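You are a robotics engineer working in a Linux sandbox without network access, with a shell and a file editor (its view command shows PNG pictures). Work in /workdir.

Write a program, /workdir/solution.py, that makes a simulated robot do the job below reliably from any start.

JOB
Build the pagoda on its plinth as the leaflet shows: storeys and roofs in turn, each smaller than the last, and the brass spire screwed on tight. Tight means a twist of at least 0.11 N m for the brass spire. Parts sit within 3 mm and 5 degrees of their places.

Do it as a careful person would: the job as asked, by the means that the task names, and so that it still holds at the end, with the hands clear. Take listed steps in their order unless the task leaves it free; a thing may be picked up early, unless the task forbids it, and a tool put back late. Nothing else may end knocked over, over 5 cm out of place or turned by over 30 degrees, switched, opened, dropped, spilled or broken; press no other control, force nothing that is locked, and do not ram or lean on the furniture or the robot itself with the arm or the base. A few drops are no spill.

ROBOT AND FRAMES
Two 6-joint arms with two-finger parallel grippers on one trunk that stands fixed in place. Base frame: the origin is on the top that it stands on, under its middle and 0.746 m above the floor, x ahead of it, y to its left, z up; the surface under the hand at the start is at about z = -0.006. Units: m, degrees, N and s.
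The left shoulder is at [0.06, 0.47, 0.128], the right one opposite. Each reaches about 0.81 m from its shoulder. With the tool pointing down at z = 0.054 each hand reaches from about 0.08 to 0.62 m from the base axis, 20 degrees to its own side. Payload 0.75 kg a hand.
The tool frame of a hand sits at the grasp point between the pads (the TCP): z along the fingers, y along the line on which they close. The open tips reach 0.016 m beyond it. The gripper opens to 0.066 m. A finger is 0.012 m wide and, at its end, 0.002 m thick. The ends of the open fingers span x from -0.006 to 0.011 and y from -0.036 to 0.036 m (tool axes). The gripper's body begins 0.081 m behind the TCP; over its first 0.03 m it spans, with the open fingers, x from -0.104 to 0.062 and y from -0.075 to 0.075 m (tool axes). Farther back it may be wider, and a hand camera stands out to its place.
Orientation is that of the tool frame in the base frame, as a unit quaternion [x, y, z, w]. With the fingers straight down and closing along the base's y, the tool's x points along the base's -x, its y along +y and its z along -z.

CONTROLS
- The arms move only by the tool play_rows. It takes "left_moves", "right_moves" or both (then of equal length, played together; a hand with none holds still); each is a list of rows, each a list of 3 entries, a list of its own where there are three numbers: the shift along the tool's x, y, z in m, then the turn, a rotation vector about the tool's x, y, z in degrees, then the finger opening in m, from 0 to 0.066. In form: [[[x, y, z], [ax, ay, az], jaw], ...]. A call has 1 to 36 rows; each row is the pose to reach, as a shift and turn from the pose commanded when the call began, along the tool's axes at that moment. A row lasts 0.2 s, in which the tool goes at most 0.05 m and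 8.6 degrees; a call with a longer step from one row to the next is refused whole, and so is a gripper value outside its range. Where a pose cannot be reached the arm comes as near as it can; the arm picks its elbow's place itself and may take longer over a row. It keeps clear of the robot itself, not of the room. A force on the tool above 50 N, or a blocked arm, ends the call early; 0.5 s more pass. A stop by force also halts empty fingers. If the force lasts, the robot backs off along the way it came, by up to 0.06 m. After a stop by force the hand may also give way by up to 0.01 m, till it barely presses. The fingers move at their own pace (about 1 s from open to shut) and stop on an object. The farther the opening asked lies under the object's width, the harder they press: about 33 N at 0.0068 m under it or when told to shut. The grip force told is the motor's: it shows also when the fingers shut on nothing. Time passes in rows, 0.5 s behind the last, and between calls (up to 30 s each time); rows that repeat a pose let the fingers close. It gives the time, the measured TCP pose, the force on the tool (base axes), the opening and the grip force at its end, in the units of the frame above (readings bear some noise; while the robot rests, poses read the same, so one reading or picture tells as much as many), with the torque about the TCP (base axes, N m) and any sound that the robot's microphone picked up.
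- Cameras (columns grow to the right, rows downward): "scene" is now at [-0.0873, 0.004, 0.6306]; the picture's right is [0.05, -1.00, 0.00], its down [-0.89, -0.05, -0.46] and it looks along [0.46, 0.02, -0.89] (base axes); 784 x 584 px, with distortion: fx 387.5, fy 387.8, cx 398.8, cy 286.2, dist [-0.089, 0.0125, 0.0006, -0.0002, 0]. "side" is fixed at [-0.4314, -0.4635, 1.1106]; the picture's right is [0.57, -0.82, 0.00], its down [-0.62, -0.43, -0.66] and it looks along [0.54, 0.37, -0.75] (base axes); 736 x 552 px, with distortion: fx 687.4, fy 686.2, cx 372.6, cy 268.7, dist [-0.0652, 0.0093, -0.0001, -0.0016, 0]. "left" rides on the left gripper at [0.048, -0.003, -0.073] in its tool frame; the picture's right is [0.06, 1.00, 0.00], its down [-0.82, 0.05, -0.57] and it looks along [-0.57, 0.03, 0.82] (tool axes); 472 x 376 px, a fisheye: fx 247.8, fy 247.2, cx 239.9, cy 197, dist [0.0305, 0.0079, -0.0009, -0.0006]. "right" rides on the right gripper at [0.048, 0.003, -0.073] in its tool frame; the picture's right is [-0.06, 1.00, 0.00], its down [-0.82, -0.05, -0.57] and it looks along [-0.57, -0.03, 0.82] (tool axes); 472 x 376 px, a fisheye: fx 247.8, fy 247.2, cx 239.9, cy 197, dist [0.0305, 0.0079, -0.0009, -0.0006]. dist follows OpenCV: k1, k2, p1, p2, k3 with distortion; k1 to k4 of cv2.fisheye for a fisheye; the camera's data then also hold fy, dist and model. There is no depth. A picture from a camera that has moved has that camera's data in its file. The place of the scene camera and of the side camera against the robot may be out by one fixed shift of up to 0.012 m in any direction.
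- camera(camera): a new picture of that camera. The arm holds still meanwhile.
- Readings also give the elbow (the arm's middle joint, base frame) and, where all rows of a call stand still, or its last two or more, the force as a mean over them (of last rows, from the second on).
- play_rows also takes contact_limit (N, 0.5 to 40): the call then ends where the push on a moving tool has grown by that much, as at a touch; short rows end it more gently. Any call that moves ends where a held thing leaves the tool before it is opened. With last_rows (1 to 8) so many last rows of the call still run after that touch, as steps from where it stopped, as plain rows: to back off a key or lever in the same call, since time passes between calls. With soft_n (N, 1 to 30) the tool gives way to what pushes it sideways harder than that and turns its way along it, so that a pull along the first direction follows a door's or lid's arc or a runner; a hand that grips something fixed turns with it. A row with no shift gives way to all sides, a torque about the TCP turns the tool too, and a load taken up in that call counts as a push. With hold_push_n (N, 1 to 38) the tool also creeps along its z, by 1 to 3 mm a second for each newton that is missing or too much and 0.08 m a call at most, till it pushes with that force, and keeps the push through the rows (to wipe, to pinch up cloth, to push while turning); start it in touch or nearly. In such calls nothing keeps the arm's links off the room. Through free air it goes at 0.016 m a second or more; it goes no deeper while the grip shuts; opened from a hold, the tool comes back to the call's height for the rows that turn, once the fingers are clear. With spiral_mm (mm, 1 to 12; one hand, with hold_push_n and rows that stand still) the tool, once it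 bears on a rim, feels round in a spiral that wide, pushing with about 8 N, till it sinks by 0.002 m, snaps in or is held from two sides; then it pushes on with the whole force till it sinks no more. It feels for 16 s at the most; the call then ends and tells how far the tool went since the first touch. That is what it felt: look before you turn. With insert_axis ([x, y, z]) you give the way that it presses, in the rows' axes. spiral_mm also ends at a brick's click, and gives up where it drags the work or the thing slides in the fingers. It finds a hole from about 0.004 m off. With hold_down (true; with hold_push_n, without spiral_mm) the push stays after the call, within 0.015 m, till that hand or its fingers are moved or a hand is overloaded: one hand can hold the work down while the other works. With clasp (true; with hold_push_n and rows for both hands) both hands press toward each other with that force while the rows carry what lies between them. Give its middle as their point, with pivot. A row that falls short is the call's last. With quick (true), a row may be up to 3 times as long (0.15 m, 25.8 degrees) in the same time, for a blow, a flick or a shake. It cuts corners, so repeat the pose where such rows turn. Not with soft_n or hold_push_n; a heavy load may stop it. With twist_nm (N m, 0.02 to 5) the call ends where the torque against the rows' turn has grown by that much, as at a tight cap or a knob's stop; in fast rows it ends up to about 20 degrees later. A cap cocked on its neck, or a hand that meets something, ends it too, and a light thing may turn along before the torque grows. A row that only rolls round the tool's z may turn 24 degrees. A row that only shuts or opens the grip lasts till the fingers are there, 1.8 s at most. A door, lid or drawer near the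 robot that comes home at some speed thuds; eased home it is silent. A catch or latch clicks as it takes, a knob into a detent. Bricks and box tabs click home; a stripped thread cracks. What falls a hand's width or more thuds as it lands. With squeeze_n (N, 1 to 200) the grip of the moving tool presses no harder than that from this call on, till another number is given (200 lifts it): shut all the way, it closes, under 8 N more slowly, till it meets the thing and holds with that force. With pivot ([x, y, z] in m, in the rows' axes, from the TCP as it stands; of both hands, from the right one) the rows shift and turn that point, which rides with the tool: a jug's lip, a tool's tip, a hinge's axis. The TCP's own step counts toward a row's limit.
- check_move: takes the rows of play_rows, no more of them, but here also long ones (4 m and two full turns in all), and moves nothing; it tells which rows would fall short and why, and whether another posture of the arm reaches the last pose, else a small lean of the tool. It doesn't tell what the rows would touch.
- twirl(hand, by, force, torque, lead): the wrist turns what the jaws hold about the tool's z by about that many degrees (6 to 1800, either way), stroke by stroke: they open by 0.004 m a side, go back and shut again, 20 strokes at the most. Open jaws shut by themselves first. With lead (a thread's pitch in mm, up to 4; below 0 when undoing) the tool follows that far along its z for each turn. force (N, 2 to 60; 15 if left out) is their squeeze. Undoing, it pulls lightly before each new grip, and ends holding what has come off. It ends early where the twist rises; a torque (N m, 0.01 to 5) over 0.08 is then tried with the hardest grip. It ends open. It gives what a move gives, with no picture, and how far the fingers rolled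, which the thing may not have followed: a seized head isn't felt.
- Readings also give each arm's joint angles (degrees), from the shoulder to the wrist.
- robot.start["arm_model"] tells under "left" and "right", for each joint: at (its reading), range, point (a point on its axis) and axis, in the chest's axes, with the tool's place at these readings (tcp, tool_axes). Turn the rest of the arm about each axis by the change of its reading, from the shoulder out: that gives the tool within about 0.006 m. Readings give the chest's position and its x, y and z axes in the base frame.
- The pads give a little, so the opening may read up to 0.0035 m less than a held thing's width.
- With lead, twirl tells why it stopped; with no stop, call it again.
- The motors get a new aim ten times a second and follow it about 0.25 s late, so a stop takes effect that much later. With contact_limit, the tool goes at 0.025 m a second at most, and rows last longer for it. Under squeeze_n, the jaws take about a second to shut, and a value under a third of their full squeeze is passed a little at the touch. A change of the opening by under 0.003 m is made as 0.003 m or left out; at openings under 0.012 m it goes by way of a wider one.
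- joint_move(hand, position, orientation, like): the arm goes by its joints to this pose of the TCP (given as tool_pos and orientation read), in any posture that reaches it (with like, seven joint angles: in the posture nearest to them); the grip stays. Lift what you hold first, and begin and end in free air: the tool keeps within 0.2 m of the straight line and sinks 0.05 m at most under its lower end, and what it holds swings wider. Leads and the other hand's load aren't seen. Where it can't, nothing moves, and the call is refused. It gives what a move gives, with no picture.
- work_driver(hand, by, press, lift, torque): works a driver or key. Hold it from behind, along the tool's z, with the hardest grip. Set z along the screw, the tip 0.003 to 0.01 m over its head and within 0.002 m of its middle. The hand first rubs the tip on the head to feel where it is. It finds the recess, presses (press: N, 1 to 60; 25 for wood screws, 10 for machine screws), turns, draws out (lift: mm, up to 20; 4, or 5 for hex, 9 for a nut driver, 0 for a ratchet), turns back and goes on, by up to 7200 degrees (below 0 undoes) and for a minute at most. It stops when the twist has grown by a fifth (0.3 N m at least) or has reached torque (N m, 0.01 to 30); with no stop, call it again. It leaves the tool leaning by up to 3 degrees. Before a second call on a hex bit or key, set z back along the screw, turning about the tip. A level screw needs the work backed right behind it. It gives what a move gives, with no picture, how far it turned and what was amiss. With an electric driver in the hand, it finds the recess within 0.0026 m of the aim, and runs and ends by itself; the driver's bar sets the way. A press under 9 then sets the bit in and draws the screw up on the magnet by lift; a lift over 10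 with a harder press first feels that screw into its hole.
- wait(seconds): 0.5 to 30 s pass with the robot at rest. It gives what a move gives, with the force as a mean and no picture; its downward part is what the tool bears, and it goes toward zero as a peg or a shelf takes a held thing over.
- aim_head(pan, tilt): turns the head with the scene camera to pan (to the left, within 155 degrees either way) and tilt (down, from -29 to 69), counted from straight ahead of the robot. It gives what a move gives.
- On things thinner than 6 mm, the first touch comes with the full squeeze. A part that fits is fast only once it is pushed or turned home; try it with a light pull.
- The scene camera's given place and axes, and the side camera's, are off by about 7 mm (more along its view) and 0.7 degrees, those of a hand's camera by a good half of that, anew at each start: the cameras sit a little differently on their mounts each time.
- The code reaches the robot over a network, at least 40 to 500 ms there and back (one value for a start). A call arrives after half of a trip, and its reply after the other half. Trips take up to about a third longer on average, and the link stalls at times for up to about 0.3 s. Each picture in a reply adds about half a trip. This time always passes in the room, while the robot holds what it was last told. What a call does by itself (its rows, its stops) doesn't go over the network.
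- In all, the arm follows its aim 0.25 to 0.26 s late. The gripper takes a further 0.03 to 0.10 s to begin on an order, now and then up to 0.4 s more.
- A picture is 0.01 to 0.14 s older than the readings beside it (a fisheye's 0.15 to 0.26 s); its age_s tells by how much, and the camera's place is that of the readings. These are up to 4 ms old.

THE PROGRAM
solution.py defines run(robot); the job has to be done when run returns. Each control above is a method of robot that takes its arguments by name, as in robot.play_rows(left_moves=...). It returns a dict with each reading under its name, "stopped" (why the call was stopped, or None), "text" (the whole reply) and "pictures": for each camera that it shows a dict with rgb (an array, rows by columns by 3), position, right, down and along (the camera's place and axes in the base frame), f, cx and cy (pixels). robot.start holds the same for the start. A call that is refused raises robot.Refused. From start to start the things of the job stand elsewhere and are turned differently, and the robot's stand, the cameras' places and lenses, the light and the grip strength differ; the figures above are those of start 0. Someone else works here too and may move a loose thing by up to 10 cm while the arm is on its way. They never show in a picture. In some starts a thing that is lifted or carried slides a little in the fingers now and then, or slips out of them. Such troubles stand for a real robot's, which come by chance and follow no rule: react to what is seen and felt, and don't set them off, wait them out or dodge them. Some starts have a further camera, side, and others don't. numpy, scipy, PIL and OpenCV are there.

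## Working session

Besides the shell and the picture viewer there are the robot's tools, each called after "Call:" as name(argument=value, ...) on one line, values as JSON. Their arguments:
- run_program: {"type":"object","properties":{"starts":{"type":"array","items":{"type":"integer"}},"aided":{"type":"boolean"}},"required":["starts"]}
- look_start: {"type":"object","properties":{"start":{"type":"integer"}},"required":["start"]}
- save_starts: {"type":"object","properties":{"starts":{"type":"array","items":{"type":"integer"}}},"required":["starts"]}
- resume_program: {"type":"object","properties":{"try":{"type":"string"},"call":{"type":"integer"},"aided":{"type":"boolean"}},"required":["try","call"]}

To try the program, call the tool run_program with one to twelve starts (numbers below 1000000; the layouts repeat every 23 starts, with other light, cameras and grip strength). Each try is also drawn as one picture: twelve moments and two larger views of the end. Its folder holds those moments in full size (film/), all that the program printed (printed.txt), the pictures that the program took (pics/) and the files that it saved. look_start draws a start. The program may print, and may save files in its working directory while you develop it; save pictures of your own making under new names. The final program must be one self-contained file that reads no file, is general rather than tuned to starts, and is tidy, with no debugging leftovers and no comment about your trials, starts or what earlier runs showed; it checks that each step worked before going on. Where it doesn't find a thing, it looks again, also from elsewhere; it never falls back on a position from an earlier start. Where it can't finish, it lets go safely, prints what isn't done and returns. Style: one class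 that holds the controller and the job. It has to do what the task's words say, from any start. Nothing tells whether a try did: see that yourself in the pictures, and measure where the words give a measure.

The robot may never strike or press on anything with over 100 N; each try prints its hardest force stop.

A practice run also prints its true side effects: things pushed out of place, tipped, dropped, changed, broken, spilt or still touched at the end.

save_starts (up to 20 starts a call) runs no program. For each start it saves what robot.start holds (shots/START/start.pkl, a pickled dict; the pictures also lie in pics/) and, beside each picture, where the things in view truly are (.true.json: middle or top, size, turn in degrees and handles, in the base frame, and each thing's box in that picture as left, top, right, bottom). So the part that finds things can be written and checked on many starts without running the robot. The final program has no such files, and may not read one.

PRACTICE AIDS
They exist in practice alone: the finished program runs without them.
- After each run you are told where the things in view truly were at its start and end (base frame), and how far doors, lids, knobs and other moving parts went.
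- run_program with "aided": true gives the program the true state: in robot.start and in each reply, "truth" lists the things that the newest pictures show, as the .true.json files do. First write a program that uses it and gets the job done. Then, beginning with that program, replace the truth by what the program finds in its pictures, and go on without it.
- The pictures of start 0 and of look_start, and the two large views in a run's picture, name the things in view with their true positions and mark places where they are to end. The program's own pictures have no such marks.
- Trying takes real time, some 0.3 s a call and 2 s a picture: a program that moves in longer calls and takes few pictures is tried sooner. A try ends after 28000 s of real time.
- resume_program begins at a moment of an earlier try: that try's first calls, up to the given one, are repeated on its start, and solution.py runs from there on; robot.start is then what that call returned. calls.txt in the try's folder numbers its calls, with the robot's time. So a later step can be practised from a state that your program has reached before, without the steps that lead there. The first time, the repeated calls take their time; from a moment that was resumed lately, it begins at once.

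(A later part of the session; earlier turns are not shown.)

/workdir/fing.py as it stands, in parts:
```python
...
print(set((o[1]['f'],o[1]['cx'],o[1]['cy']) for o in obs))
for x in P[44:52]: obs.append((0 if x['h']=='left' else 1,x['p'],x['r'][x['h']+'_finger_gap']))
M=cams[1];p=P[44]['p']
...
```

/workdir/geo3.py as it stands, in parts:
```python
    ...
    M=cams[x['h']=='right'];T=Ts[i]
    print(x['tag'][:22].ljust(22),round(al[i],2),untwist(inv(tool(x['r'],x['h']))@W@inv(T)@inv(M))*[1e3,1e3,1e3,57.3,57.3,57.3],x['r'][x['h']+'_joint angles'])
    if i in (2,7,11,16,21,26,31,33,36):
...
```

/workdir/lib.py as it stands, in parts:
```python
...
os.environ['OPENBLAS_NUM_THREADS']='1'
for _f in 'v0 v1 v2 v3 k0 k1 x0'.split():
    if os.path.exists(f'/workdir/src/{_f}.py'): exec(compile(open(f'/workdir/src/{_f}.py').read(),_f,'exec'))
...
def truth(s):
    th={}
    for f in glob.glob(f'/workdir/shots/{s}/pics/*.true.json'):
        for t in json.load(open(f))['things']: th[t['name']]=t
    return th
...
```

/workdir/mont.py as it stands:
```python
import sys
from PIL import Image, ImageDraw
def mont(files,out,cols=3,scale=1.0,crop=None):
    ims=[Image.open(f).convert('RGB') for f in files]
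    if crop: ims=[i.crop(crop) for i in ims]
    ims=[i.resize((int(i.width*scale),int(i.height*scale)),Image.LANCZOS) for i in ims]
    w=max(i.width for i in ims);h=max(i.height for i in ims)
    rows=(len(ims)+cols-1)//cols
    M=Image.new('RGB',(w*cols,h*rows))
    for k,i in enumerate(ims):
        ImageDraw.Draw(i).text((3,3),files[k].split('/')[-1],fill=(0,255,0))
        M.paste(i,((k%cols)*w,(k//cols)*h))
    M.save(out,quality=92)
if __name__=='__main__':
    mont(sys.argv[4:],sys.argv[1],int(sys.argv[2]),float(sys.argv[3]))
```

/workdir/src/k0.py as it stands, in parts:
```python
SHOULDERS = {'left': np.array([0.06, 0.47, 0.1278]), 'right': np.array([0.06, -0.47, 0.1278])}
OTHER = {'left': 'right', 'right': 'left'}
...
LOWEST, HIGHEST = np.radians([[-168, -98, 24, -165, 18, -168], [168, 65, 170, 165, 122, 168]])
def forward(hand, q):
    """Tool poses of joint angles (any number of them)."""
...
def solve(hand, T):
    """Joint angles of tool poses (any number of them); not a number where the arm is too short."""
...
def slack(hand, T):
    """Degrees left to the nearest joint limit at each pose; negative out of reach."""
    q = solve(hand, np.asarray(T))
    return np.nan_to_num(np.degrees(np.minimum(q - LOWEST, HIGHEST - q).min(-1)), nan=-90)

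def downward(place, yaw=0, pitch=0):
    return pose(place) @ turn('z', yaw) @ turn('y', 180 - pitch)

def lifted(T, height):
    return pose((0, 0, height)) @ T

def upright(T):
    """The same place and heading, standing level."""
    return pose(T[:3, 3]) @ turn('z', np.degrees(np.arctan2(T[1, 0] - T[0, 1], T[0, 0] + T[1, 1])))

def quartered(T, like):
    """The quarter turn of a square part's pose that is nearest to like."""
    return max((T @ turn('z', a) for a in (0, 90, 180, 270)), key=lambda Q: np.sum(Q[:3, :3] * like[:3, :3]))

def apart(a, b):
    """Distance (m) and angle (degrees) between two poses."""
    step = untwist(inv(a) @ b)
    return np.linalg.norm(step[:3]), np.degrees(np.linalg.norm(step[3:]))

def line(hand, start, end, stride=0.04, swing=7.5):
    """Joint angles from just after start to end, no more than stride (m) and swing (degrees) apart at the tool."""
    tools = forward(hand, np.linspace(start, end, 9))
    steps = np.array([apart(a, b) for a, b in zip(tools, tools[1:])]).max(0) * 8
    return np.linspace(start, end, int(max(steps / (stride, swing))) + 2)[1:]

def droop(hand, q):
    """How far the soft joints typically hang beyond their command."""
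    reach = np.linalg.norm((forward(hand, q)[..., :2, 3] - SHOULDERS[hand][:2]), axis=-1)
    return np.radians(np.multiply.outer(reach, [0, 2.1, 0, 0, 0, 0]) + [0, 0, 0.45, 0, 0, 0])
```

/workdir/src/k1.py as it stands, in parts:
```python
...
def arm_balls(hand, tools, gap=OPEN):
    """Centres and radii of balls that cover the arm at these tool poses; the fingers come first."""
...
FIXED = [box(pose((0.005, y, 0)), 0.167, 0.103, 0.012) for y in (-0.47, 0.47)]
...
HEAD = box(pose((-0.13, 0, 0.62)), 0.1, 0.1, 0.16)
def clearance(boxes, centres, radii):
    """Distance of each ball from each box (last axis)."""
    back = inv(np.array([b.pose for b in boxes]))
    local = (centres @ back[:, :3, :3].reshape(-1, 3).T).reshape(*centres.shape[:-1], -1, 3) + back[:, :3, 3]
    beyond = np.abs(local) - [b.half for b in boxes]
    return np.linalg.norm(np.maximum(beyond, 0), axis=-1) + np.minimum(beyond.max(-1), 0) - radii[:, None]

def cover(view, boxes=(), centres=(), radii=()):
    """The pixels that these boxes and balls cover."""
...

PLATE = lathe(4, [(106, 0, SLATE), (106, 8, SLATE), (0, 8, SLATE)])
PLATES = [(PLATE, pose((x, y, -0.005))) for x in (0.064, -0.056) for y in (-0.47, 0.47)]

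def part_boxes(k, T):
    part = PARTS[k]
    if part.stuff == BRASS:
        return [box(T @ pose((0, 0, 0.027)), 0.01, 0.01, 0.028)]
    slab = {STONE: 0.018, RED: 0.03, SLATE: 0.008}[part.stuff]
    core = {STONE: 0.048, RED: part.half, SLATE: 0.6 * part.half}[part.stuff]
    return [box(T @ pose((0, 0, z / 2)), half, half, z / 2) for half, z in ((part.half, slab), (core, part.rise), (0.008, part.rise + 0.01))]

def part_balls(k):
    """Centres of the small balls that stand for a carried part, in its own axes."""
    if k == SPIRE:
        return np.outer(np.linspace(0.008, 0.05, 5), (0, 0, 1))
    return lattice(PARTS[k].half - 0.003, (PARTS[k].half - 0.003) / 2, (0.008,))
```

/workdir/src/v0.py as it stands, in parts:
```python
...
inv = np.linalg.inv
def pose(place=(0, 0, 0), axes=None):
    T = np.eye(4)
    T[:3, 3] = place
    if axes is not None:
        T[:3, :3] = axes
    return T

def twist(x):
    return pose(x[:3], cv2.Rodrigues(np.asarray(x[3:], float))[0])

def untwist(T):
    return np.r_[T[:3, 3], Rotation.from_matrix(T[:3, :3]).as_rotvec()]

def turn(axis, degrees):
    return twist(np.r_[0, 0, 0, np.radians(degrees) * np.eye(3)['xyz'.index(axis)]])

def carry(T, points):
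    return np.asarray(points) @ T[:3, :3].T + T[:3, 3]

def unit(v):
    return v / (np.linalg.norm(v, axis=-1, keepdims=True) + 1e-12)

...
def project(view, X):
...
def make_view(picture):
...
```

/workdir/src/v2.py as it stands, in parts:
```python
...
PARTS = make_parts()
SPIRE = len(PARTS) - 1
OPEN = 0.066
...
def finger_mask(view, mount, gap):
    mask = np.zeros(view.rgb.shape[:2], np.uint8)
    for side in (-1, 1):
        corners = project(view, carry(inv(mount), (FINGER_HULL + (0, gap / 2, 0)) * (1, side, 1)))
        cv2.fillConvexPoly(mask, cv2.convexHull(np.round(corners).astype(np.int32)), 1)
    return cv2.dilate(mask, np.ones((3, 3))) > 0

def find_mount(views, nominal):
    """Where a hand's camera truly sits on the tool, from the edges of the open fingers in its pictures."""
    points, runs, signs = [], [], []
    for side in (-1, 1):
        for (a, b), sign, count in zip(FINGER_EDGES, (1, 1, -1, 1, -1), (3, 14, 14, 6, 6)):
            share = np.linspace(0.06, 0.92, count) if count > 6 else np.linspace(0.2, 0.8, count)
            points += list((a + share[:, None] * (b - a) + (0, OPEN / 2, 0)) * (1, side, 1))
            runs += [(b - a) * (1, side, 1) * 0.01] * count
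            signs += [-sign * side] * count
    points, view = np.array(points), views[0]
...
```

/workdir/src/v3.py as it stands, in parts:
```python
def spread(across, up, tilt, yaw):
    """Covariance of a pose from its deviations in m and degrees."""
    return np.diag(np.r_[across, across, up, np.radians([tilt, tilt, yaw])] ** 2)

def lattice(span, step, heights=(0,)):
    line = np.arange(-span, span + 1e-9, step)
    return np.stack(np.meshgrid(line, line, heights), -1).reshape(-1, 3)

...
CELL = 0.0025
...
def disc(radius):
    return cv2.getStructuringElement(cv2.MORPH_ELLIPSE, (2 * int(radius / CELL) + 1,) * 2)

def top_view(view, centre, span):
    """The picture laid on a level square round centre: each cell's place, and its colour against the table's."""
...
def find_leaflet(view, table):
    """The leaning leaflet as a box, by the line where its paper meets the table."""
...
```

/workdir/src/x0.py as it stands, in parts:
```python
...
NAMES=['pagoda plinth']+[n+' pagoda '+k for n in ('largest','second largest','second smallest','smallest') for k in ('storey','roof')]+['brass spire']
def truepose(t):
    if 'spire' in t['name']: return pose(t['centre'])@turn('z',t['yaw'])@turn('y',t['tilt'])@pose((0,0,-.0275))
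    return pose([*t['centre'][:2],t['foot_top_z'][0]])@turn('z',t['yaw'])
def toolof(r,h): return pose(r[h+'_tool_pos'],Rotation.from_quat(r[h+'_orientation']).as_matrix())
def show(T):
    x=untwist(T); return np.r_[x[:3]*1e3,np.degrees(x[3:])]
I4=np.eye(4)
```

```bash
cd /workdir && sed -i 's/lathe(4, \[(106, 0, SLATE), (106, 8, SLATE), (0, 8, SLATE)\])/lathe(4, [(102, 0, SLATE), (102, 8, SLATE), (0, 8, SLATE)])/; s/pose((x, y, -0.005))) for x in (0.064, -0.056)/pose((x, y, -0.012))) for x in (0.068, -0.056)/' src/k1.py
cat > src/c0.py <<'E'

PARK = {hand: downward((0.3, SHOULDERS[hand][1], 0.28)) for hand in SHOULDERS}
TIPS = pose((0.0045, 0, 0.0169))
STICTION = np.radians([0.35, 0.65, 0.45, 0.15, 0.15, 0.15])
DOWN = np.array([0, 0, -1.0])

def grip(k, quarter, pitch):
    """Tool pose in a part's axes, with the pads' ends on its middle."""
    depth = PARTS[k].tips + 0.005 * abs(np.sin(np.radians(pitch)))
    return downward((0, 0, depth + 0.005), quarter, pitch) @ pose((0, 0, 0.005 / np.cos(np.radians(pitch)))) @ inv(TIPS)

class Builder:
    """Stacks the pagoda with both arms, steering each move by the cameras."""

    def __init__(self, robot):
        self.robot = robot
        self.read, self.gap, self.aim, self.mount = {}, {}, {}, {}
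        self.jaw = dict.fromkeys(SHOULDERS, OPEN)
        self.held = dict.fromkeys(SHOULDERS)
        self.trim = {hand: np.zeros(6) for hand in SHOULDERS}
        self.unsure = {hand: np.diag(np.radians([1.3, 0.9, 1.1, 2.5, 2.5, 2.5]) ** 2) for hand in SHOULDERS}
        self.places, self.stack = {}, [np.eye(4)]
        self.table, self.leaflet, self.floor = 0.0, None, None
        self.head, self.head_fix = None, np.eye(4)
        self.note(robot.start)

    # Moving the arms

    def note(self, reply):
        for hand in SHOULDERS:
            if hand + '_tool_pos' in reply:
                self.read[hand] = solve(hand, read_pose(reply, hand))
                self.gap[hand] = reply[hand + '_finger_gap']
        self.reply = reply
        return reply

    def tool(self, hand):
        """Where the tool truly is: its reading, with the joints' learnt offsets."""
        return forward(hand, self.read[hand] + self.trim[hand])

    def joints(self, hand, T):
        return solve(hand, T) - self.trim[hand]

    def reset(self, hand, rise=0.02):
        """Go up a little to a command that is known exactly."""
        q = self.read[hand]
        for T in (lifted(forward(hand, q), rise), forward(hand, q - np.radians([0, 3, 0, 0, 0, 0]))):
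            try:
                self.note(self.robot.joint_move(hand=hand, position=T[:3, 3].tolist(), like=list(self.reply[hand + '_joint angles']),
                                                orientation=Rotation.from_matrix(T[:3, :3]).as_quat().tolist()))
                self.aim[hand] = solve(hand, T)
                return
            except self.robot.Refused:
                continue
        self.aim[hand] = q - droop(hand, q)

    def play(self, hand, stops, jaw=None, stride=0.04, rest=1, **options):
        """Command these joint angles one after the other."""
        self.jaw[hand] = self.jaw[hand] if jaw is None else jaw
        path = [self.aim[hand]]
        for q in stops:
            path += list(line(hand, path[-1], q, stride)) + [q] * rest
        for at in range(1, len(path), 20):
            back = inv(forward(hand, self.aim[hand]))
            steps = [untwist(back @ T) for T in forward(hand, path[at:at + 20])]
            rows = [[step[:3].tolist(), np.degrees(step[3:]).tolist(), float(self.jaw[hand])] for step in steps]
            reply = self.note(self.robot.play_rows(**{hand + '_moves': rows}, **options))
            self.aim[hand] = path[at:at + 20][-1]
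            if reply['stopped'] or any('out of reach' in key for key in reply):
                self.reset(hand)
                raise RuntimeError(f'the {hand} arm stopped short: {reply["stopped"] or "out of reach"}')

    def fingers(self, hand, jaw, **options):
        self.play(hand, [self.aim[hand]], jaw, rest=2, **options)

    def shift(self, hand, step, **options):
        """Move the tool straight by step (base axes) and tell how far it went that way."""
        before = self.tool(hand)
        change = self.joints(hand, pose(step) @ before) - self.read[hand]
        if not np.isfinite(change).all():
            raise RuntimeError(f'the {hand} arm is at the end of its reach')
        slip = self.aim[hand] + droop(hand, self.read[hand]) - self.read[hand]
        free = np.where(slip * change < 0, np.sign(change) * 1.6 * STICTION, 0) * (np.abs(change) > 0.5 * STICTION)
        self.play(hand, [self.aim[hand] + free + change * share for share in (0.1, 0.4, 0.7, 1, 1)], rest=0, **options)
        return (self.tool(hand) - before)[:3, 3] @ unit(np.array(step))

    def approach(self, hand, goal, point=(0, 0, 0.016), within=0.0009, tries=4):
        """Settle on goal from above, with each joint's friction taken up the way that it goes on downward."""
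        q = self.joints(hand, goal)
        trend = self.joints(hand, lifted(goal, -0.008)) - q
        if not np.isfinite(trend).all():
            raise RuntimeError(f'the {hand} arm cannot reach its goal')
        way = np.sign(trend)
        lead = way * STICTION - droop(hand, q)
        if np.abs(self.aim[hand] - self.read[hand] - lead).max() < np.radians(0.7) and apart(goal, self.tool(hand))[0] < 0.012:
            lead = np.r_[(self.aim[hand] - self.read[hand])[:3], lead[3:]]
        for attempt in range(tries):
            back = q + lead - trend - way * (2 * STICTION + np.radians(0.25))
            self.play(hand, [back, back, q + lead - trend * 0.6, q + lead - trend * 0.25, q + lead, q + lead], rest=0, stride=0.025)
            miss = carry(goal, point) - carry(self.tool(hand), point)
            if np.linalg.norm(miss * (1, 1, 0.6)) < within * (1 + 0.2 * attempt):
                break
            lead = lead + (q - self.read[hand]) * (0.9, 0.9, 0.9, 0.4, 0.4, 0.4)

    # Keeping clear

    def level(self, k):
        """Base-frame pose of a built part, or of the seat for the next one."""
        return self.places[0] @ (self.stack[k] if k < len(self.stack) else self.stack[-1] @ pose((0, 0, PARTS[k - 1].rise)))

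    def things(self, without=()):
        poses = {**self.places, **{k: self.level(k) for k in range(len(self.stack)) if 0 in self.places}}
        return [b for k, T in poses.items() if k not in without for b in part_boxes(k, T)]

    def balls(self, hand, tools=None, load=None):
        tools = self.tool(hand) if tools is None else tools
        load = load or self.held[hand]
        centres, radii = arm_balls(hand, tools, PARTS[load.k].width if load else OPEN)
        if load:
            points = carry(load.pose, part_balls(load.k)) @ np.swapaxes(tools[..., :3, :3], -1, -2) + tools[..., None, :3, 3]
            centres, radii = np.concatenate([centres, points], -2), np.r_[radii, [0.008] * points.shape[-2]]
        return centres, radii

    def room(self, hand, tools, without=(), load=None, other=None, low=False):
        """The least distance of the arm and its load from anything, at each tool pose; low leaves out fingers over the table."""
        centres, radii = self.balls(hand, np.asarray(tools), load)
        gaps = clearance(FIXED + [HEAD] + [self.leaflet] * bool(self.leaflet) + self.things(without), centres, radii).min(-1)
        gaps[..., UPPER_ARM] = 1
        height = centres[..., 2] - radii - self.table
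        height[..., :8] += low
        height[..., UPPER_ARM.stop:] += low
        gaps = np.minimum(gaps, height)
        far, sizes = self.balls(OTHER[hand]) if other is None else other
        if len(far):
            gaps = np.minimum(gaps, (np.linalg.norm(centres[..., None, :] - far, axis=-1) - sizes).min(-1) - radii)
        return np.nan_to_num(gaps.min(-1), nan=-1)

    def travel(self, hand, goal):
        """Take the cheapest way to goal that keeps clear of everything known."""
        ends = [self.read[hand] + self.trim[hand], solve(hand, goal)]
        if not np.isfinite(ends).all():
            raise RuntimeError(f'the {hand} arm cannot reach its goal')
        nodes = list(ends)
        for T in forward(hand, ends):
            inward = unit((SHOULDERS[hand] - T[:3, 3]) * (1, 1, 0))
            nodes += [solve(hand, pose(pull * inward - rise * DOWN) @ T) for rise in (0, 0.03, 0.07, 0.13, 0.2, 0.28)
                      for pull in (0, 0.08, 0.18) if rise or pull]
        for share in (0, 0.5, 1):
            middle = ends[0] + share * (ends[1] - ends[0])
            for out, z in ((0.25, 0.2), (0.25, 0.38), (0.4, 0.15), (0.4, 0.33)):
                q = solve(hand, downward(SHOULDERS[hand] * (1, 1, 0) + (out, 0, z)))
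                nodes.append(np.r_[middle[0], q[1:5], middle[5]])
        nodes = np.array(ends + [np.clip(q, LOWEST, HIGHEST) for q in nodes[2:] if np.isfinite(q).all()])
        tools = forward(hand, nodes)[:, :3, 3]
        cost = np.linalg.norm(tools[:, None] - tools, axis=-1) + 0.1 * np.abs(nodes[:, None] - nodes).max(-1) + 0.05
        least, fresh = {}, True
        while fresh:
            before, route = dijkstra(cost, indices=0, return_predecessors=True)[1], [1]
            while route[0]:
                route.insert(0, before[route[0]])
            legs = list(zip(route, route[1:]))
            fresh = [leg for leg in legs if leg not in least]
            for a, b in fresh:
                gaps = self.room(hand, forward(hand, line(hand, nodes[a], nodes[b], 0.015)))
                least[a, b] = gaps.min()
                cost[a, b] += 0.1 * np.sum(np.maximum(1 - gaps / 0.035, 0) ** 3)
        if min(least[leg] for leg in legs) < min(0.004, *self.room(hand, forward(hand, ends)) - 0.003):
            raise RuntimeError(f'no free way for the {hand} arm')
        stops = nodes[route[1:]] - self.trim[hand]
        self.play(hand, stops - droop(hand, stops), stride=0.03 if self.held[hand] else 0.04)

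    def park(self):
        for hand in sorted(SHOULDERS, key=lambda hand: -self.tool(hand)[2, 3]):
            if apart(self.tool(hand), PARK[hand])[0] > 0.04:
                self.travel(hand, PARK[hand])

    # Seeing

    def look(self, camera):
        view = make_view(self.robot.camera(camera=camera)['pictures'][camera])
        if camera in self.mount:
            view.pose = self.tool(camera) @ self.mount[camera]
            view.hidden = finger_mask(view, self.mount[camera], self.gap[camera])
        elif camera == 'scene':
            view.pose = view.pose @ self.head_fix
        view.known = cover(view, FIXED + [self.leaflet] * bool(self.leaflet)) if camera == 'scene' else view.known
        if camera == 'scene':
            for hand in SHOULDERS:
                view.hidden |= cover(view, (), *self.balls(hand))
        return view

    def calibrate(self):
        """Find how the three cameras sit: the hands' by their fingers, the head's by the arms' base plates."""
        for hand in SHOULDERS:
            self.reset(hand)
            self.fingers(hand, OPEN)
            views = []
            for T in (downward(PARK[hand][:3, 3] + (0.06, -0.3 * SHOULDERS[hand][1], 0), 0, -15), PARK[hand]):
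                self.travel(hand, T)
                views.append(self.look(hand))
            self.mount[hand] = find_mount(views, inv(forward(hand, self.read[hand])) @ views[-1].pose)
        self.turn_head(0, 62)
        view = self.look('scene')
        view.hidden |= cover(view, FIXED[2:])
        lever = np.eye(6)
        lever[:3, 3:] = np.cross(view.pose[:3, 3], np.eye(3)).T
        plates = search(view, PLATES, [turn('z', a) for a in (-1, 0, 1)], lattice(0.032, 0.004, np.arange(-0.032, 0.033, 0.008)),
                        lever @ spread(0.012, 0.012, 0.6, 0.6) @ lever.T)
        if plates.score > 0.5:
            self.head_fix = inv(plates.pose @ view.pose)

    def turn_head(self, pan, tilt):
        if self.head != (pan, tilt):
            self.note(self.robot.aim_head(pan=pan, tilt=tilt))
            self.head = (pan, tilt)

    def survey(self, needed):
        """Look over the table with the head until the needed parts are seen, and note all that lies there."""
        self.park()
        loose, seen = list(range(len(self.stack), SPIRE + 1)) + [0] * (len(self.stack) == 1), {}
        for direction in ((0, 62), (30, 58), (-30, 58), (0, 45)):
            self.turn_head(*direction)
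            view = self.look('scene')
            if self.leaflet is None:
                self.leaflet = find_leaflet(view, self.table)
                view.known |= cover(view, [self.leaflet] * bool(self.leaflet))
            if len(self.stack) > 1:
                view.known |= cover(view, [b for k in range(len(self.stack)) for b in part_boxes(k, self.level(k))])
            fits = find_parts(view, [k for k in loose if k not in seen], (0.25, 0, self.table), 0.62)
            seen.update({k: view.pose @ f.pose for k, f in fits.items()})
            if self.floor is None and len(fits) > 3:
                self.table = float(np.median([T[2, 3] for k, T in seen.items() if k != SPIRE]))
            if direction[0] == 0 and len(seen) == len(fits):
                self.floor = top_view(view, (0.25, 0, self.table), 0.62)
            if all(k in seen for k in needed):
                break
        for k, T in seen.items():
            eye = view.pose[:3, 3]
            self.places[k] = T if k == SPIRE else pose(eye + (T[:3, 3] - eye) * (self.table - eye[2]) / (T[2, 3] - eye[2]), upright(T)[:3, :3])
        lost = [PARTS[k].name for k in needed if k not in seen]
        if lost:
            raise RuntimeError('cannot find the ' + ' and '.join(lost))

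    def sight(self, hand, view, group, guess, span, vague, others=(), learn=False):
        """Fit a group near its guessed pose in a hand's picture; with learn, what differs corrects the joints' offsets."""
        q = self.read[hand] + self.trim[hand]
        J = np.stack([untwist(inv(guess) @ forward(hand, q) @ inv(forward(hand, q + 1e-5 * e)) @ guess) for e in np.eye(6)], 1) / 1e-5
        doubt = J @ self.unsure[hand] @ J.T + vague
        if span:
            values, axes = np.linalg.eigh(doubt[3:, 3:])
            leans = [s * np.sqrt(value) * axis for value, axis in zip(values, axes.T) if value > 0.03 ** 2 for s in (-1.3, 1.3)]
            shifts = lattice(span, 0.0035, (-0.3 * span, 0, 0.3 * span)) @ facing(guess[:3, 3] - view.pose[:3, 3]).T
            found = search(view, group, [guess @ twist(np.r_[0, 0, 0, lean]) for lean in [np.zeros(3)] + leans], shifts, doubt, others, 3)
        else:
            found = fit(view, group, inv(view.pose) @ guess, doubt, others, reaches=(7, 4, 3, 2))
        if learn and found.score > 0.45:
            self.learn(hand, J, untwist(inv(guess) @ view.pose @ found.pose), vague + 3 * found.doubt)
            view.pose = self.tool(hand) @ self.mount[hand]
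        return found

    def learn(self, hand, J, miss, noise):
        total = inv(J @ self.unsure[hand] @ J.T + noise)
        if miss @ total @ miss < 30:
            gain = self.unsure[hand] @ J.T @ total
            self.trim[hand] = self.trim[hand] + gain @ miss
            self.unsure[hand] = self.unsure[hand] - gain @ J @ self.unsure[hand] + np.eye(6) * np.radians(0.12) ** 2

    def locate(self, hand, k, first):
        """Find a loose part with the hand's camera, also where it has been moved to; tells how far that is."""
        view, group, guess = self.look(hand), [(PARTS[k].shape, np.eye(4))], self.places[k]
        vague = spread(0.005, 0.004, 0.5, 2) if first else spread(0.003, 0.003, 0.5, 1)
        found = self.sight(hand, view, group, guess, 0.035 if first else 0.007, vague, learn=first)
        if found.score < 0.5:
            wide = find_parts(view, [k], guess[:3, 3], 0.16)
            if k not in wide:
                raise RuntimeError(f'the {PARTS[k].name} is not where it was')
            found = wide[k]
        self.places[k] = quartered(upright(view.pose @ found.pose), guess)
        return apart(guess, self.places[k])[0]
E
cat >> src/k0.py <<'E'

def read_pose(reply, hand):
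    return pose(reply[hand + '_tool_pos'], Rotation.from_quat(reply[hand + '_orientation']).as_matrix())

def facing(direction):
    """Axes whose z runs along direction."""
    return np.linalg.svd(np.array([direction]))[2][::-1].T
E
sed -i 's/^FINGER_BALLS = \(.*\)$/FINGER_BALLS = \1\nUPPER_ARM = slice(22, 26)/' src/k1.py
cat > src/c1.py <<'E'

    # Picking up and putting down

    def merit(self, hand, grips, without, load=None):
        """How comfortably the arm takes each of these poses and leaves it upward: below 0 it cannot, 1 is ample."""
        grips, alone = np.asarray(grips), (np.zeros((0, 3)), np.zeros(0))
        ease = np.min([slack(hand, lifted(grips, rise)) for rise in (-0.005, 0.05)], 0) / 12
        able = ease > 0
        if able.any():
            ease[able] = np.minimum(ease[able], self.room(hand, grips[able], without, load, alone, low=True) / 0.025)
        return np.minimum(ease, 1 + 0.02 * ease)

    def best_grips(self, k, T, seat=False):
        """For each hand and pitch, the merit and the best quarter turn of a grip on the part at T."""
        best = {}
        for hand in SHOULDERS:
            for pitch in (-20, -10, 0, 10, 20, 30, 36):
                grips = [T @ grip(k, quarter, pitch) for quarter in (0, 90, 180, 270)]
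                ease = self.merit(hand, grips, range(k + 1) if seat else [k])
                q = np.nan_to_num(solve(hand, np.array(grips)))
                ease = ease - 0.03 * np.abs(q[:, 5] + q[:, 3]) - 0.003 * abs(pitch - 15) * (ease > 0.2)
                best[hand, pitch] = (ease.max(), 90 * ease.argmax())
        return best

    def pick(self, hand, k, hold):
        """Take a part from the table with the tool at hold, a pose in its axes."""
        part = PARTS[k]
        for _ in range(4):
            self.travel(hand, lifted(self.places[k] @ hold, 0.05))
            if self.locate(hand, k, True) < 0.03:
                break
        for _ in range(4):
            above = part.rise + 0.006 - part.tips
            if self.merit(hand, [self.places[k] @ hold], [k])[0] < -0.2:
                raise RuntimeError(f'the {part.name} needs another grip')
            self.approach(hand, lifted(self.places[k] @ hold, above), within=0.0012)
            moved = self.locate(hand, k, False)
            if moved > 0.02:
                raise RuntimeError(f'the {part.name} has been moved')
            miss = (inv(self.places[k] @ hold @ TIPS) @ lifted(self.tool(hand) @ TIPS, -above))[:3, 3]
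            if abs(miss[1]) < 0.0015 + 0.1 * (OPEN - part.width) and np.linalg.norm(miss) < 0.004:
                break
        drop = (self.tool(hand) - self.places[k] @ hold)[2, 3]
        if self.shift(hand, drop * DOWN) < drop - 0.005:
            self.shift(hand, -0.04 * DOWN)
            raise RuntimeError(f'the fingers met the {part.name}')
        self.fingers(hand, 0)
        if not -0.006 < self.gap[hand] - part.width < 0.002:
            self.release(hand)
            raise RuntimeError(f'missed the {part.name}')
        self.held[hand] = SimpleNamespace(k=k, pose=inv(self.tool(hand)) @ self.places.pop(k))
        self.shift(hand, -0.03 * DOWN)
        self.check_hold(hand)

    def check_hold(self, hand):
        """Make sure that the part is still between the fingers, and measure how it sits there."""
        load = self.held[hand]
        if self.gap[hand] < PARTS[load.k].width - 0.007:
            self.held[hand] = None
            self.fingers(hand, OPEN)
            raise RuntimeError(f'the {PARTS[load.k].name} slipped out')
        view, group = self.look(hand), [(PARTS[load.k].shape, np.eye(4))]
        found = search(view, group, [self.tool(hand) @ load.pose], lattice(0.008, 0.002, (-0.004, 0, 0.004)), spread(0.003, 0.003, 2, 2))
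        if found.score > 0.4:
            load.pose = self.mount[hand] @ found.pose
        return view

    def release(self, hand):
        load, self.held[hand] = self.held[hand], None
        if load and load.k >= len(self.stack):
            self.places[load.k] = self.tool(hand) @ load.pose
        self.fingers(hand, OPEN)
        self.shift(hand, -0.035 * DOWN)

    def lower(self, hand, most, step=0.003):
        """Go down in short steps until the load is borne; tells whether it is."""
        start, gone = self.tool(hand)[2, 3], 0
        while gone < most:
            self.shift(hand, step * DOWN)
            gone += step
            if gone - (start - self.tool(hand)[2, 3]) > 0.003:
                return True
        return False

    def put_down(self, hand, spot):
        load = self.held[hand]
        self.travel(hand, lifted(spot, 0.035) @ inv(load.pose))
        self.check_hold(hand)
        self.approach(hand, lifted(spot, 0.008) @ inv(load.pose), within=0.003)
        self.lower(hand, 0.024, 0.004)
        self.release(hand)

    def free_spots(self, radius, without):
        """Places on the bare table with this much room round them."""
        top = self.floor
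        bare = top.seen & (top.grey < 0.5) & (np.abs(top.red) < 0.3) & (top.light > -0.3)
        bare = cv2.morphologyEx(bare.astype(np.uint8), cv2.MORPH_CLOSE, disc(0.005))
        wide = cv2.distanceTransform(bare, cv2.DIST_L2, 5) * CELL > radius
        places = top.places[::14, ::14][wide[::14, ::14]]
        return places[clearance(self.things(without), places + (0, 0, 0.01), np.full(len(places), radius)).min(-1) > 0]

    def relay_spot(self, k, giver, taker):
        """A free pose on the table that suits both grips, each given as (hand, pitch)."""
        places = self.free_spots(1.42 * PARTS[k].half + 0.025, [k])
        spots = np.array([pose(place) @ turn('z', yaw) for place in places for yaw in range(0, 360, 30)])
        if not len(spots):
            raise RuntimeError('no free spot on the table')
        give, take = (self.merit(hand, spots @ grip(k, 0, pitch), [k]).reshape(-1, 4, 3) for hand, pitch in (giver, taker))
        way = np.linalg.norm(places - self.places[k][:3, 3], axis=1) + np.linalg.norm(places - self.places[0][:3, 3], axis=1)
        ease = np.minimum(give, take.max(1, keepdims=True)) - 0.2 * way[:, None, None]
        return spots[ease.argmax()]

    # Stacking

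    def watch_pose(self, hand, target, obstacle):
        """A pose from which this hand's camera sees target from the side, clear of the obstacle's balls."""
        tools, taste = [], []
        for bearing in range(0, 360, 12):
            for slope, lean, distance in ((20, 22, 0.21), (20, 30, 0.22), (30, 18, 0.21), (30, 28, 0.22), (42, 20, 0.21), (25, 22, 0.28)):
                T = downward((0, 0, 0), bearing, 90 - slope - lean)
                sight = T[:3, :3] @ (-np.sin(np.radians(lean)), 0, np.cos(np.radians(lean)))
                tools.append(pose(target - distance * sight - T[:3, :3] @ self.mount[hand][:3, 3]) @ T)
                behind = target + np.outer(np.linspace(0.1, 0.7, 13), sight)
                dark = clearance(FIXED, behind[behind[:, 2] > -0.03], np.zeros(1)).min(initial=1)
                taste.append(-0.01 * slope - 4 * distance - 0.01 * lean + 3 * min(dark, 0.1))
        tools = np.array(tools)
        ease = np.minimum(slack(hand, tools) / 6, 1)
        able = ease > 0
        ease[able] = np.minimum(ease[able], self.room(hand, tools[able], other=obstacle) / 0.035)
        if ease.max() < 0.2:
            raise RuntimeError('no pose to watch from')
        return tools[np.argmax(np.where(ease > 0.2, ease + taste, -9))]

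    def tower(self, levels=4):
        """The top built parts as a group in the axes of the next seat."""
        back = inv(self.level(len(self.stack))) @ self.places[0]
        return [(PARTS[k].shape, back @ T) for k, T in enumerate(self.stack)][-levels:]

    def see_tower(self, hand, view, span, others=(), learn=False):
        seat = self.level(len(self.stack))
        found = self.sight(hand, view, self.tower(9), seat, span, spread(0.005, 0.004, 0.6, 1.5), others, learn)
        if found.score < 0.35:
            raise RuntimeError('the tower is not as expected')
        return found

    def see_load(self, hand, view, seat, first):
        """The held part's fit in the other hand's picture, before the tower whose seat is at seat there."""
        load = self.held[hand]
        others = [(shape, seat @ place) for shape, place in self.tower(9)]
        guess = load.bias @ self.tool(hand) @ load.pose
        vague = spread(0.005, 0.005, 2, 2)
        shifts = lattice(0.021 if first else 0.006, 0.003, (-0.008, 0, 0.008)) @ facing(guess[:3, 3] - view.pose[:3, 3]).T
        found = search(view, [(PARTS[load.k].shape, np.eye(4))], [guess], shifts, vague, others)
        if found.score < 0.35:
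            raise RuntimeError(f'cannot see the {PARTS[load.k].name} in the hand')
        load.bias = view.pose @ found.pose @ inv(self.tool(hand) @ load.pose)
        return found

    def offset(self, hand, seat, first=False):
        """The held part's pose in the axes of its seat."""
        view = self.look(OTHER[hand])
        view.hidden |= cover(view, (), *(part[:8] for part in self.balls(hand, self.held[hand].bias @ self.tool(hand))))
        return inv(seat) @ self.see_load(hand, view, seat, first).pose

    def place(self, hand, quarter):
        """Set the held part on the tower, under the eye of the other hand."""
        load, watcher = self.held[hand], OTHER[hand]
        k, load.bias, spin = load.k, np.eye(4), turn('z', quarter)
        seat = self.level(k)
        tools = lifted(seat @ spin @ inv(load.pose), 0.02)
        self.travel(watcher, self.watch_pose(watcher, seat[:3, 3], self.balls(hand, tools)))
        seen = self.see_tower(watcher, self.look(watcher), 0.035, learn=True).pose
        seat = self.tool(watcher) @ self.mount[watcher] @ seen
        self.travel(hand, lifted(upright(seat) @ spin, 0.035) @ inv(load.pose))
        self.check_hold(hand)
        hover = pose((0, 0, 0.0145)) @ spin
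        for attempt in range(6):
            offset = self.offset(hand, seen, attempt == 0)
            miss = untwist(offset @ inv(spin))
            if attempt and np.linalg.norm(miss[:2]) < 0.0007 + 0.0002 * attempt and np.degrees(abs(miss[5])) < 1 and np.degrees(np.linalg.norm(miss[3:])) < 3:
                break
            self.approach(hand, self.tool(hand) @ load.pose @ inv(offset) @ hover @ inv(load.pose), load.pose[:3, 3])
        self.sink(hand, seen, offset, spin)

    def sink(self, hand, seen, offset, spin):
        k, load = self.held[hand].k, self.held[hand]
        self.shift(hand, (offset[2, 3] - 0.006) * DOWN)
        offset = self.offset(hand, seen)
        self.shift(hand, (offset[2, 3] + 0.002) * DOWN)
        offset = self.offset(hand, seen)
        self.stack.append(self.stack[-1] @ pose((0, 0, PARTS[k - 1].rise)))
        self.release(hand)
        self.look(OTHER[hand])

    def add(self, k):
        """Bring one storey or roof to the tower, by way of a spot on the table if no one grip serves at both ends."""
        self.survey([k] + [0] * (k == 1))
        picks, seats = self.best_grips(k, self.places[k]), self.best_grips(k, self.level(k), seat=True)
        hand, pitch = max(picks, key=lambda key: min(picks[key][0], seats[key][0]))
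        if min(picks[hand, pitch][0], seats[hand, pitch][0]) > 0.15:
            self.pick(hand, k, grip(k, picks[hand, pitch][1], pitch))
            self.place(hand, seats[hand, pitch][1] - picks[hand, pitch][1])
        else:
            giver, taker = max(picks, key=picks.get), max(seats, key=seats.get)
            spot = self.relay_spot(k, giver, taker)
            self.pick(giver[0], k, grip(k, picks[giver][1], giver[1]))
            self.put_down(giver[0], spot @ turn('z', -picks[giver][1]))

    def build(self):
        self.calibrate()
        for _ in range(40):
            if len(self.stack) == SPIRE:
                break
            self.add(len(self.stack))
        self.park()

def run(robot):
    Builder(robot).build()
E
cat > src/dev.py <<'E'

import time, traceback, os
from PIL import Image
DEV=SimpleNamespace(calls=0,views=[],truth={},n=0,b=None,log=[])
class Counting:
    def __init__(s,r): s.r=r;s.start=r.start;s.Refused=r.Refused
    def __getattr__(s,name):
        def call(**kw):
            r=getattr(s.r,name)(**kw);DEV.calls+=1
            for t in r.get('truth') or (): DEV.truth[t['name']]=t
            if 'time' in r: DEV.t=r['time']
            if name!='camera':
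                DEV.log.append((DEV.calls,name,kw,{k:v for k,v in r.items() if k not in('pictures','truth')}))
                if r['stopped'] or 'sound' in r: print('   !',DEV.calls,name,r['stopped'],r.get('sound'))
            return r
        return call
def flush():
    for v in DEV.views:
        sc=2 if v.fisheye else 1.5
        im=cv2.resize((255*(v.rgb/255.)**.7).astype(np.uint8),None,fx=sc,fy=sc,interpolation=cv2.INTER_CUBIC)
        e=cv2.resize(v.hidden.astype(np.uint8),im.shape[1::-1]);im[(e>0)&(cv2.erode(e,np.ones((3,3)))==0)]=(0,0,255)
        for i,(o,s) in enumerate(v.marks):
            for u,w in o: cv2.circle(im,(int(round((u+.5)*sc-.5)),int(round((w+.5)*sc-.5))),1,[(0,255,0),(0,255,255),(255,0,255)][i%3],-1)
        cv2.putText(im,v.tag+' '+' '.join('%.2f'%s for o,s in v.marks[:5]),(5,20),0,.7,(255,255,0),2)
        Image.fromarray(im).save('v%s.jpg'%v.tag,quality=85)
    DEV.views=[]
DEV.depth=0
def marking(fn):
    def g(view,*a,**k):
        DEV.depth+=1
        try: f=fn(view,*a,**k)
        finally: DEV.depth-=1
        if DEV.depth==0 and hasattr(view,'marks'):
            for x in (f.values() if isinstance(f,dict) else [f]):
                if x.rim is not None: view.marks.append((project(view,carry(x.pose,x.rim.points)),x.score))
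        return f
    return g
fit,search,find_parts=marking(fit),marking(search),marking(find_parts)
def wrap(name,after=None,before=None):
    fn=getattr(Builder,name,None)
    if fn is None: return
    def g(s,*a,**k):
        if before: before(s,*a,**k)
        r=fn(s,*a,**k)
        if after: after(s,r,*a,**k)
        return r
    setattr(Builder,name,g)
def a_look(s,v,cam):
    flush();v.marks=[];v.tag='%03d%s'%(DEV.calls,cam[0]);DEV.views.append(v)
    DEV.log.append((DEV.calls,'look',cam,snapshot(s),dict(DEV.truth)))
def snapshot(s):
    import copy
    return copy.deepcopy({k:v for k,v in vars(s).items() if k not in('robot','floor','reply')})
def say(*a): print(DEV.calls,*a,flush=True)
def tru(k): return truepose(DEV.truth[NAMES[k]]) if NAMES[k] in DEV.truth else None
def rel(k):
    if tru(k) is None or tru(k-1) is None: return ''
    return 'true %s tilt %s'%(show(quartered(inv(tru(k-1)@pose((0,0,PARTS[k-1].rise)))@tru(k),I4))[[0,1,2,5]].round(1),DEV.truth[NAMES[k]]['tilt']) if k<9 else 'true %s %s'%(DEV.truth[NAMES[9]],DEV.truth[NAMES[8]])
def scores(): return ' '.join('%.2f'%m[1] for m in DEV.views[-1].marks) if DEV.views else ''
wrap('look',a_look)
wrap('locate',lambda s,r,h,k,first,*a:say(' locate',h,k,'moved %.1f'%(r*1e3),scores(),'trim',np.degrees(s.trim[h]).round(1) if first else ''))
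wrap('check_hold',lambda s,r,h:say(' hold',scores(),show(turn('y',180)@quartered(s.held[h].pose,turn('y',180))).round(1),'gap',s.gap[h]))
wrap('see_tower',lambda s,r,h,*a,**k:say(' tower',h,'%.2f'%r.score,show(inv(s.level(len(s.stack)))@s.tool(h)@s.mount[h]@r.pose).round(1),np.degrees(s.trim[h]).round(1)))
wrap('offset',lambda s,r,h,*a,**k:say(' offset',scores(),show(quartered(r,I4)).round(1),rel(s.held[h].k),s.reply[h+'_wrist_force']))
wrap('pick',before=lambda s,h,k,hold,*a,**kw:say('pick',h,k,'pitch %.0f'%np.degrees(np.arccos(-hold[2,2])),np.degrees(solve(h,s.places[k]@hold)).round(),'t',DEV.t))
wrap('put_down',before=lambda s,h,spot,*a,**k:say('put',h,spot[:3,3]))
wrap('place',lambda s,r,*a:say(' placed',rel(len(s.stack)-1)))
wrap('approach',lambda s,r,h,goal,point=(0,0,.016),*a,**k:say('  approach',((carry(s.tool(h),point)-carry(goal,point))*1e3).round(1)) if VERBOSE else 0)
wrap('shift',lambda s,r,h,step,**k:say('  shift %.1f of %.1f'%(r*1e3,np.linalg.norm(step)*1e3)) if VERBOSE else 0)
def checkpoint(s,*a,**k):
    pickle.dump(({k:v for k,v in vars(s).items() if k!='robot'},DEV.calls),open('state%d.pkl'%DEV.calls,'wb'))
for n in ('add','crown','screw','tighten'): wrap(n,before=checkpoint)
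def run(robot):
    for t in robot.start.get('truth') or (): DEV.truth[t['name']]=t
    DEV.t=0
    b=Builder(Counting(robot))
    try:
        if RESUME:
            st,DEV.calls=pickle.load(open(RESUME,'rb'));vars(b).update(st);b.calibrate=lambda:None
        MAIN(b)
    except Exception: traceback.print_exc(file=__import__('sys').stdout)
    finally:
        flush();pickle.dump(DEV.log,open('log.pkl','wb'));say('end',DEV.t)
VERBOSE=False;RESUME=None;MAIN=lambda b:b.build()
E
cat > mk.sh <<'E'
#!/bin/bash
# mk.sh final | mk.sh dev 'extra python'
cd /workdir/src; cat v0.py v1.py v2.py v3.py k0.py k1.py c?.py > ../solution.py
if [ "$1" = dev ]; then cat x0.py dev.py >> ../solution.py; echo "$2" >> ../solution.py; fi
python3 -m py_compile ../solution.py
E
chmod +x mk.sh; sed -i "s/'v0 v1 v2 v3 k0 k1 x0'.split():/['v0','v1','v2','v3','k0','k1','CLASS','x0']:/; s|^    if os.path.exists.*|    exec(compile(''.join(open(f).read() for f in sorted(__import__('glob').glob('/workdir/src/'+('c?' if _f=='CLASS' else _f)+'.py'))),_f,'exec'))|" lib.py; ./mk.sh dev 'VERBOSE=True'
```

```text
(no output)
```

Call:
run_program(starts=[0], aided=true)

```text
start 0: the program ran to its end; ended at 31 s after 24 calls; force stops 0; side effects: gr storey1 is still touched; picture: runs/008_start0/film.png
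truly, at the start (base frame, m): pagoda plinth middle [0.163, -0.02, 0.014], turned 166.0 degrees; largest pagoda storey middle [0.06, -0.274, 0.014], turned 168.0 degrees; largest pagoda roof middle [0.477, 0.429, 0.013], turned 164.0 degrees; second largest pagoda storey middle [0.312, 0.31, 0.014], turned 17.0 degrees; second largest pagoda roof middle [0.349, -0.035, 0.013], turned 53.0 degrees; second smallest pagoda storey middle [0.214, -0.262, 0.014], turned 155.0 degrees; second smallest pagoda roof middle [0.227, 0.208, 0.013], turned 72.0 degrees; smallest pagoda storey middle [0.543, 0.29, 0.014], turned 79.0 degrees; smallest pagoda roof middle [0.371, -0.3, 0.012], turned 157.0 degrees; brass spire middle [0.446, -0.126, 0.002], turned -88.0 degrees; pagoda leaflet middle [0.631, -0.016, 0.126], turned -106.0 degrees
truly, at the end (base frame, m): pagoda plinth middle [0.163, -0.02, 0.014], turned 166.0 degrees; largest pagoda storey middle [0.061, -0.274, 0.045], turned 167.0 degrees; largest pagoda roof middle [0.477, 0.429, 0.013], turned 164.0 degrees; second largest pagoda storey middle [0.312, 0.31, 0.014], turned 17.0 degrees; second largest pagoda roof middle [0.349, -0.035, 0.013], turned 53.0 degrees; second smallest pagoda storey middle [0.214, -0.262, 0.014], turned 155.0 degrees; second smallest pagoda roof middle [0.227, 0.208, 0.013], turned 72.0 degrees; smallest pagoda storey middle [0.543, 0.29, 0.014], turned 79.0 degrees; smallest pagoda roof middle [0.371, -0.3, 0.012], turned 157.0 degrees; brass spire middle [0.446, -0.126, 0.002], turned -88.0 degrees
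15 pick right 1 pitch 10 [ 92. -21. 154.  -4.  37.  18.] t 14.7
17  locate right 1 moved 4.3 0.82 trim [ 0.7 -0.3 -0.5  1.2 -1.9  0.9]
19   approach [-0.1  0.2 -1.1]
20  locate right 1 moved 0.8 0.83 trim 
21   shift 20.5 of 21.7
23   shift 31.0 of 30.0
24  hold 0.88 [ -7.1  -0.1 -31.    0.6   9.5   0.1] gap 0.0572
Traceback (most recent call last):
  File "solution.py", line 1111, in run
    MAIN(b)
    ~~~~^^^
  File "solution.py", line 1115, in <lambda>
    VERBOSE=False;RESUME=None;MAIN=lambda b:b.build()
                                            ~~~~~~~^^
  File "solution.py", line 1016, in build
    self.add(len(self.stack))
    ~~~~~~~~^^^^^^^^^^^^^^^^^
  File "solution.py", line 1075, in g
    r=fn(s,*a,**k)
  File "solution.py", line 1004, in add
    self.place(hand, seats[hand, pitch][1] - picks[hand, pitch][1])
    ~~~~~~~~~~^^^^^^^^^^^^^^^^^^^^^^^^^^^^^^^^^^^^^^^^^^^^^^^^^^^^^
  File "solution.py", line 1075, in g
    r=fn(s,*a,**k)
  File "solution.py", line 973, in place
    self.travel(watcher, self.watch_pose(watcher, seat[:3, 3], self.balls(hand, tools)))
                         ~~~~~~~~~~~~~~~^^^^^^^^^^^^^^^^^^^^^^^^^^^^^^^^^^^^^^^^^^^^^^^
  File "solution.py", line 926, in watch_pose
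    dark = clearance(FIXED, behind[behind[:, 2] > -0.03], np.zeros(1)).min(initial=1)
           ~~~~~~~~~^^^^^^^^^^^^^^^^^^^^^^^^^^^^^^^^^^^^^^^^^^^^^^^^^^
  File "solution.py", line 489, in clearance
    local = (centres @ back[:, :3, :3].reshape(-1, 3).T).reshape(*centres.shape[:-1], -1, 3) + back[:, :3, 3]
            ~~~~~~~~~~~~~~~~~~~~~~~~~~~~~~~~~~~~~~~~~~~~~~~~~~~~^^^^^^^^^^^^^^^^^^^^^^^^^^^^
ValueError: cannot reshape array of size 0 into shape (0,newaxis,3)
24 end 30.8
```

```bash
cd /workdir && sed -i 's/reshape(\*centres.shape\[:-1\], -1, 3) + back/reshape(*centres.shape[:-1], len(boxes), 3) + back/' src/k1.py && ./mk.sh dev 'VERBOSE=True'
```

```text
(no output)
```

Call:
run_program(starts=[0], aided=true)

```text
start 0: the program ran to its end; ended at 45 s after 33 calls; force stops 0; side effects: gr storey1 is still touched; picture: runs/009_start0/film.png
truly, at the start (base frame, m): pagoda plinth middle [0.163, -0.02, 0.014], turned 166.0 degrees; largest pagoda storey middle [0.06, -0.274, 0.014], turned 168.0 degrees; largest pagoda roof middle [0.477, 0.429, 0.013], turned 164.0 degrees; second largest pagoda storey middle [0.312, 0.31, 0.014], turned 17.0 degrees; second largest pagoda roof middle [0.349, -0.035, 0.013], turned 53.0 degrees; second smallest pagoda storey middle [0.214, -0.262, 0.014], turned 155.0 degrees; second smallest pagoda roof middle [0.227, 0.208, 0.013], turned 72.0 degrees; smallest pagoda storey middle [0.543, 0.29, 0.014], turned 79.0 degrees; smallest pagoda roof middle [0.371, -0.3, 0.012], turned 157.0 degrees; brass spire middle [0.446, -0.126, 0.002], turned -88.0 degrees; pagoda leaflet middle [0.631, -0.016, 0.126], turned -106.0 degrees
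truly, at the end (base frame, m): pagoda plinth middle [0.163, -0.02, 0.014], turned 166.0 degrees; largest pagoda storey middle [0.176, -0.03, 0.058], turned 170.0 degrees; largest pagoda roof middle [0.477, 0.429, 0.013], turned 164.0 degrees; second largest pagoda storey middle [0.312, 0.31, 0.014], turned 17.0 degrees; second largest pagoda roof middle [0.349, -0.035, 0.013], turned 53.0 degrees; second smallest pagoda storey middle [0.214, -0.262, 0.014], turned 155.0 degrees; second smallest pagoda roof middle [0.227, 0.208, 0.013], turned 72.0 degrees; smallest pagoda storey middle [0.543, 0.29, 0.014], turned 79.0 degrees; smallest pagoda roof middle [0.371, -0.3, 0.012], turned 157.0 degrees; brass spire middle [0.446, -0.126, 0.002], turned -88.0 degrees; pagoda leaflet middle [0.631, -0.016, 0.126], turned -106.0 degrees
15 pick right 1 pitch 10 [ 92. -21. 155.  -4.  37.  18.] t 14.7
17  locate right 1 moved 4.0 0.82 trim [ 0.7 -0.2 -0.3  1.3 -2.   0.9]
19   approach [-0.1  0.5 -0.6]
20  locate right 1 moved 0.7 0.82 trim 
21   shift 21.6 of 22.1
23   shift 30.0 of 30.0
24  hold 0.88 [ -5.9  -0.1 -31.    0.5   9.9  -0.1] gap 0.0572
27  tower left 0.43 [-12.1 -12.   13.3   0.1   2.5   3.8] [0. 0. 0. 0. 0. 0.]
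29  hold 0.90 [ -6.   -0.1 -31.    0.5   9.9  -0.1] gap 0.0572
30  offset 0.47 [-10.1   5.2  47.2  -0.2   1.   -0.8] true [-10.4  17.   45.    3. ] tilt 1 [-1.0, -3.6, -1.6]
32   approach [0.1 0.5 0.6]
Traceback (most recent call last):
  File "solution.py", line 1111, in run
    MAIN(b)
    ~~~~^^^
  File "solution.py", line 1115, in <lambda>
    VERBOSE=False;RESUME=None;MAIN=lambda b:b.build()
                                            ~~~~~~~^^
  File "solution.py", line 1016, in build
    self.add(len(self.stack))
    ~~~~~~~~^^^^^^^^^^^^^^^^^
  File "solution.py", line 1075, in g
    r=fn(s,*a,**k)
  File "solution.py", line 1004, in add
    self.place(hand, seats[hand, pitch][1] - picks[hand, pitch][1])
    ~~~~~~~~~~^^^^^^^^^^^^^^^^^^^^^^^^^^^^^^^^^^^^^^^^^^^^^^^^^^^^^
  File "solution.py", line 1075, in g
    r=fn(s,*a,**k)
  File "solution.py", line 980, in place
    offset = self.offset(hand, seen, attempt == 0)
  File "solution.py", line 1075, in g
    r=fn(s,*a,**k)
  File "solution.py", line 965, in offset
    return inv(seat) @ self.see_load(hand, view, seat, first).pose
                       ~~~~~~~~~~~~~^^^^^^^^^^^^^^^^^^^^^^^^^
  File "solution.py", line 957, in see_load
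    raise RuntimeError(f'cannot see the {PARTS[load.k].name} in the hand')
RuntimeError: cannot see the storey 1 in the hand
33 end 45.2
```

```bash
cd /workdir && ls runs/009_start0; python3 mont.py pics/a.jpg 2 0.8 runs/009_start0/v0{24r,27l,30l,33l}.jpg
```

```text
calls.txt
film
film.png
log.pkl
pics
printed.txt
solution.py
state14.pkl
v004l.jpg
v006l.jpg
v010r.jpg
v012r.jpg
v014s.jpg
v015s.jpg
v017r.jpg
v020r.jpg
v024r.jpg
v027l.jpg
v029r.jpg
v030l.jpg
v033l.jpg
```

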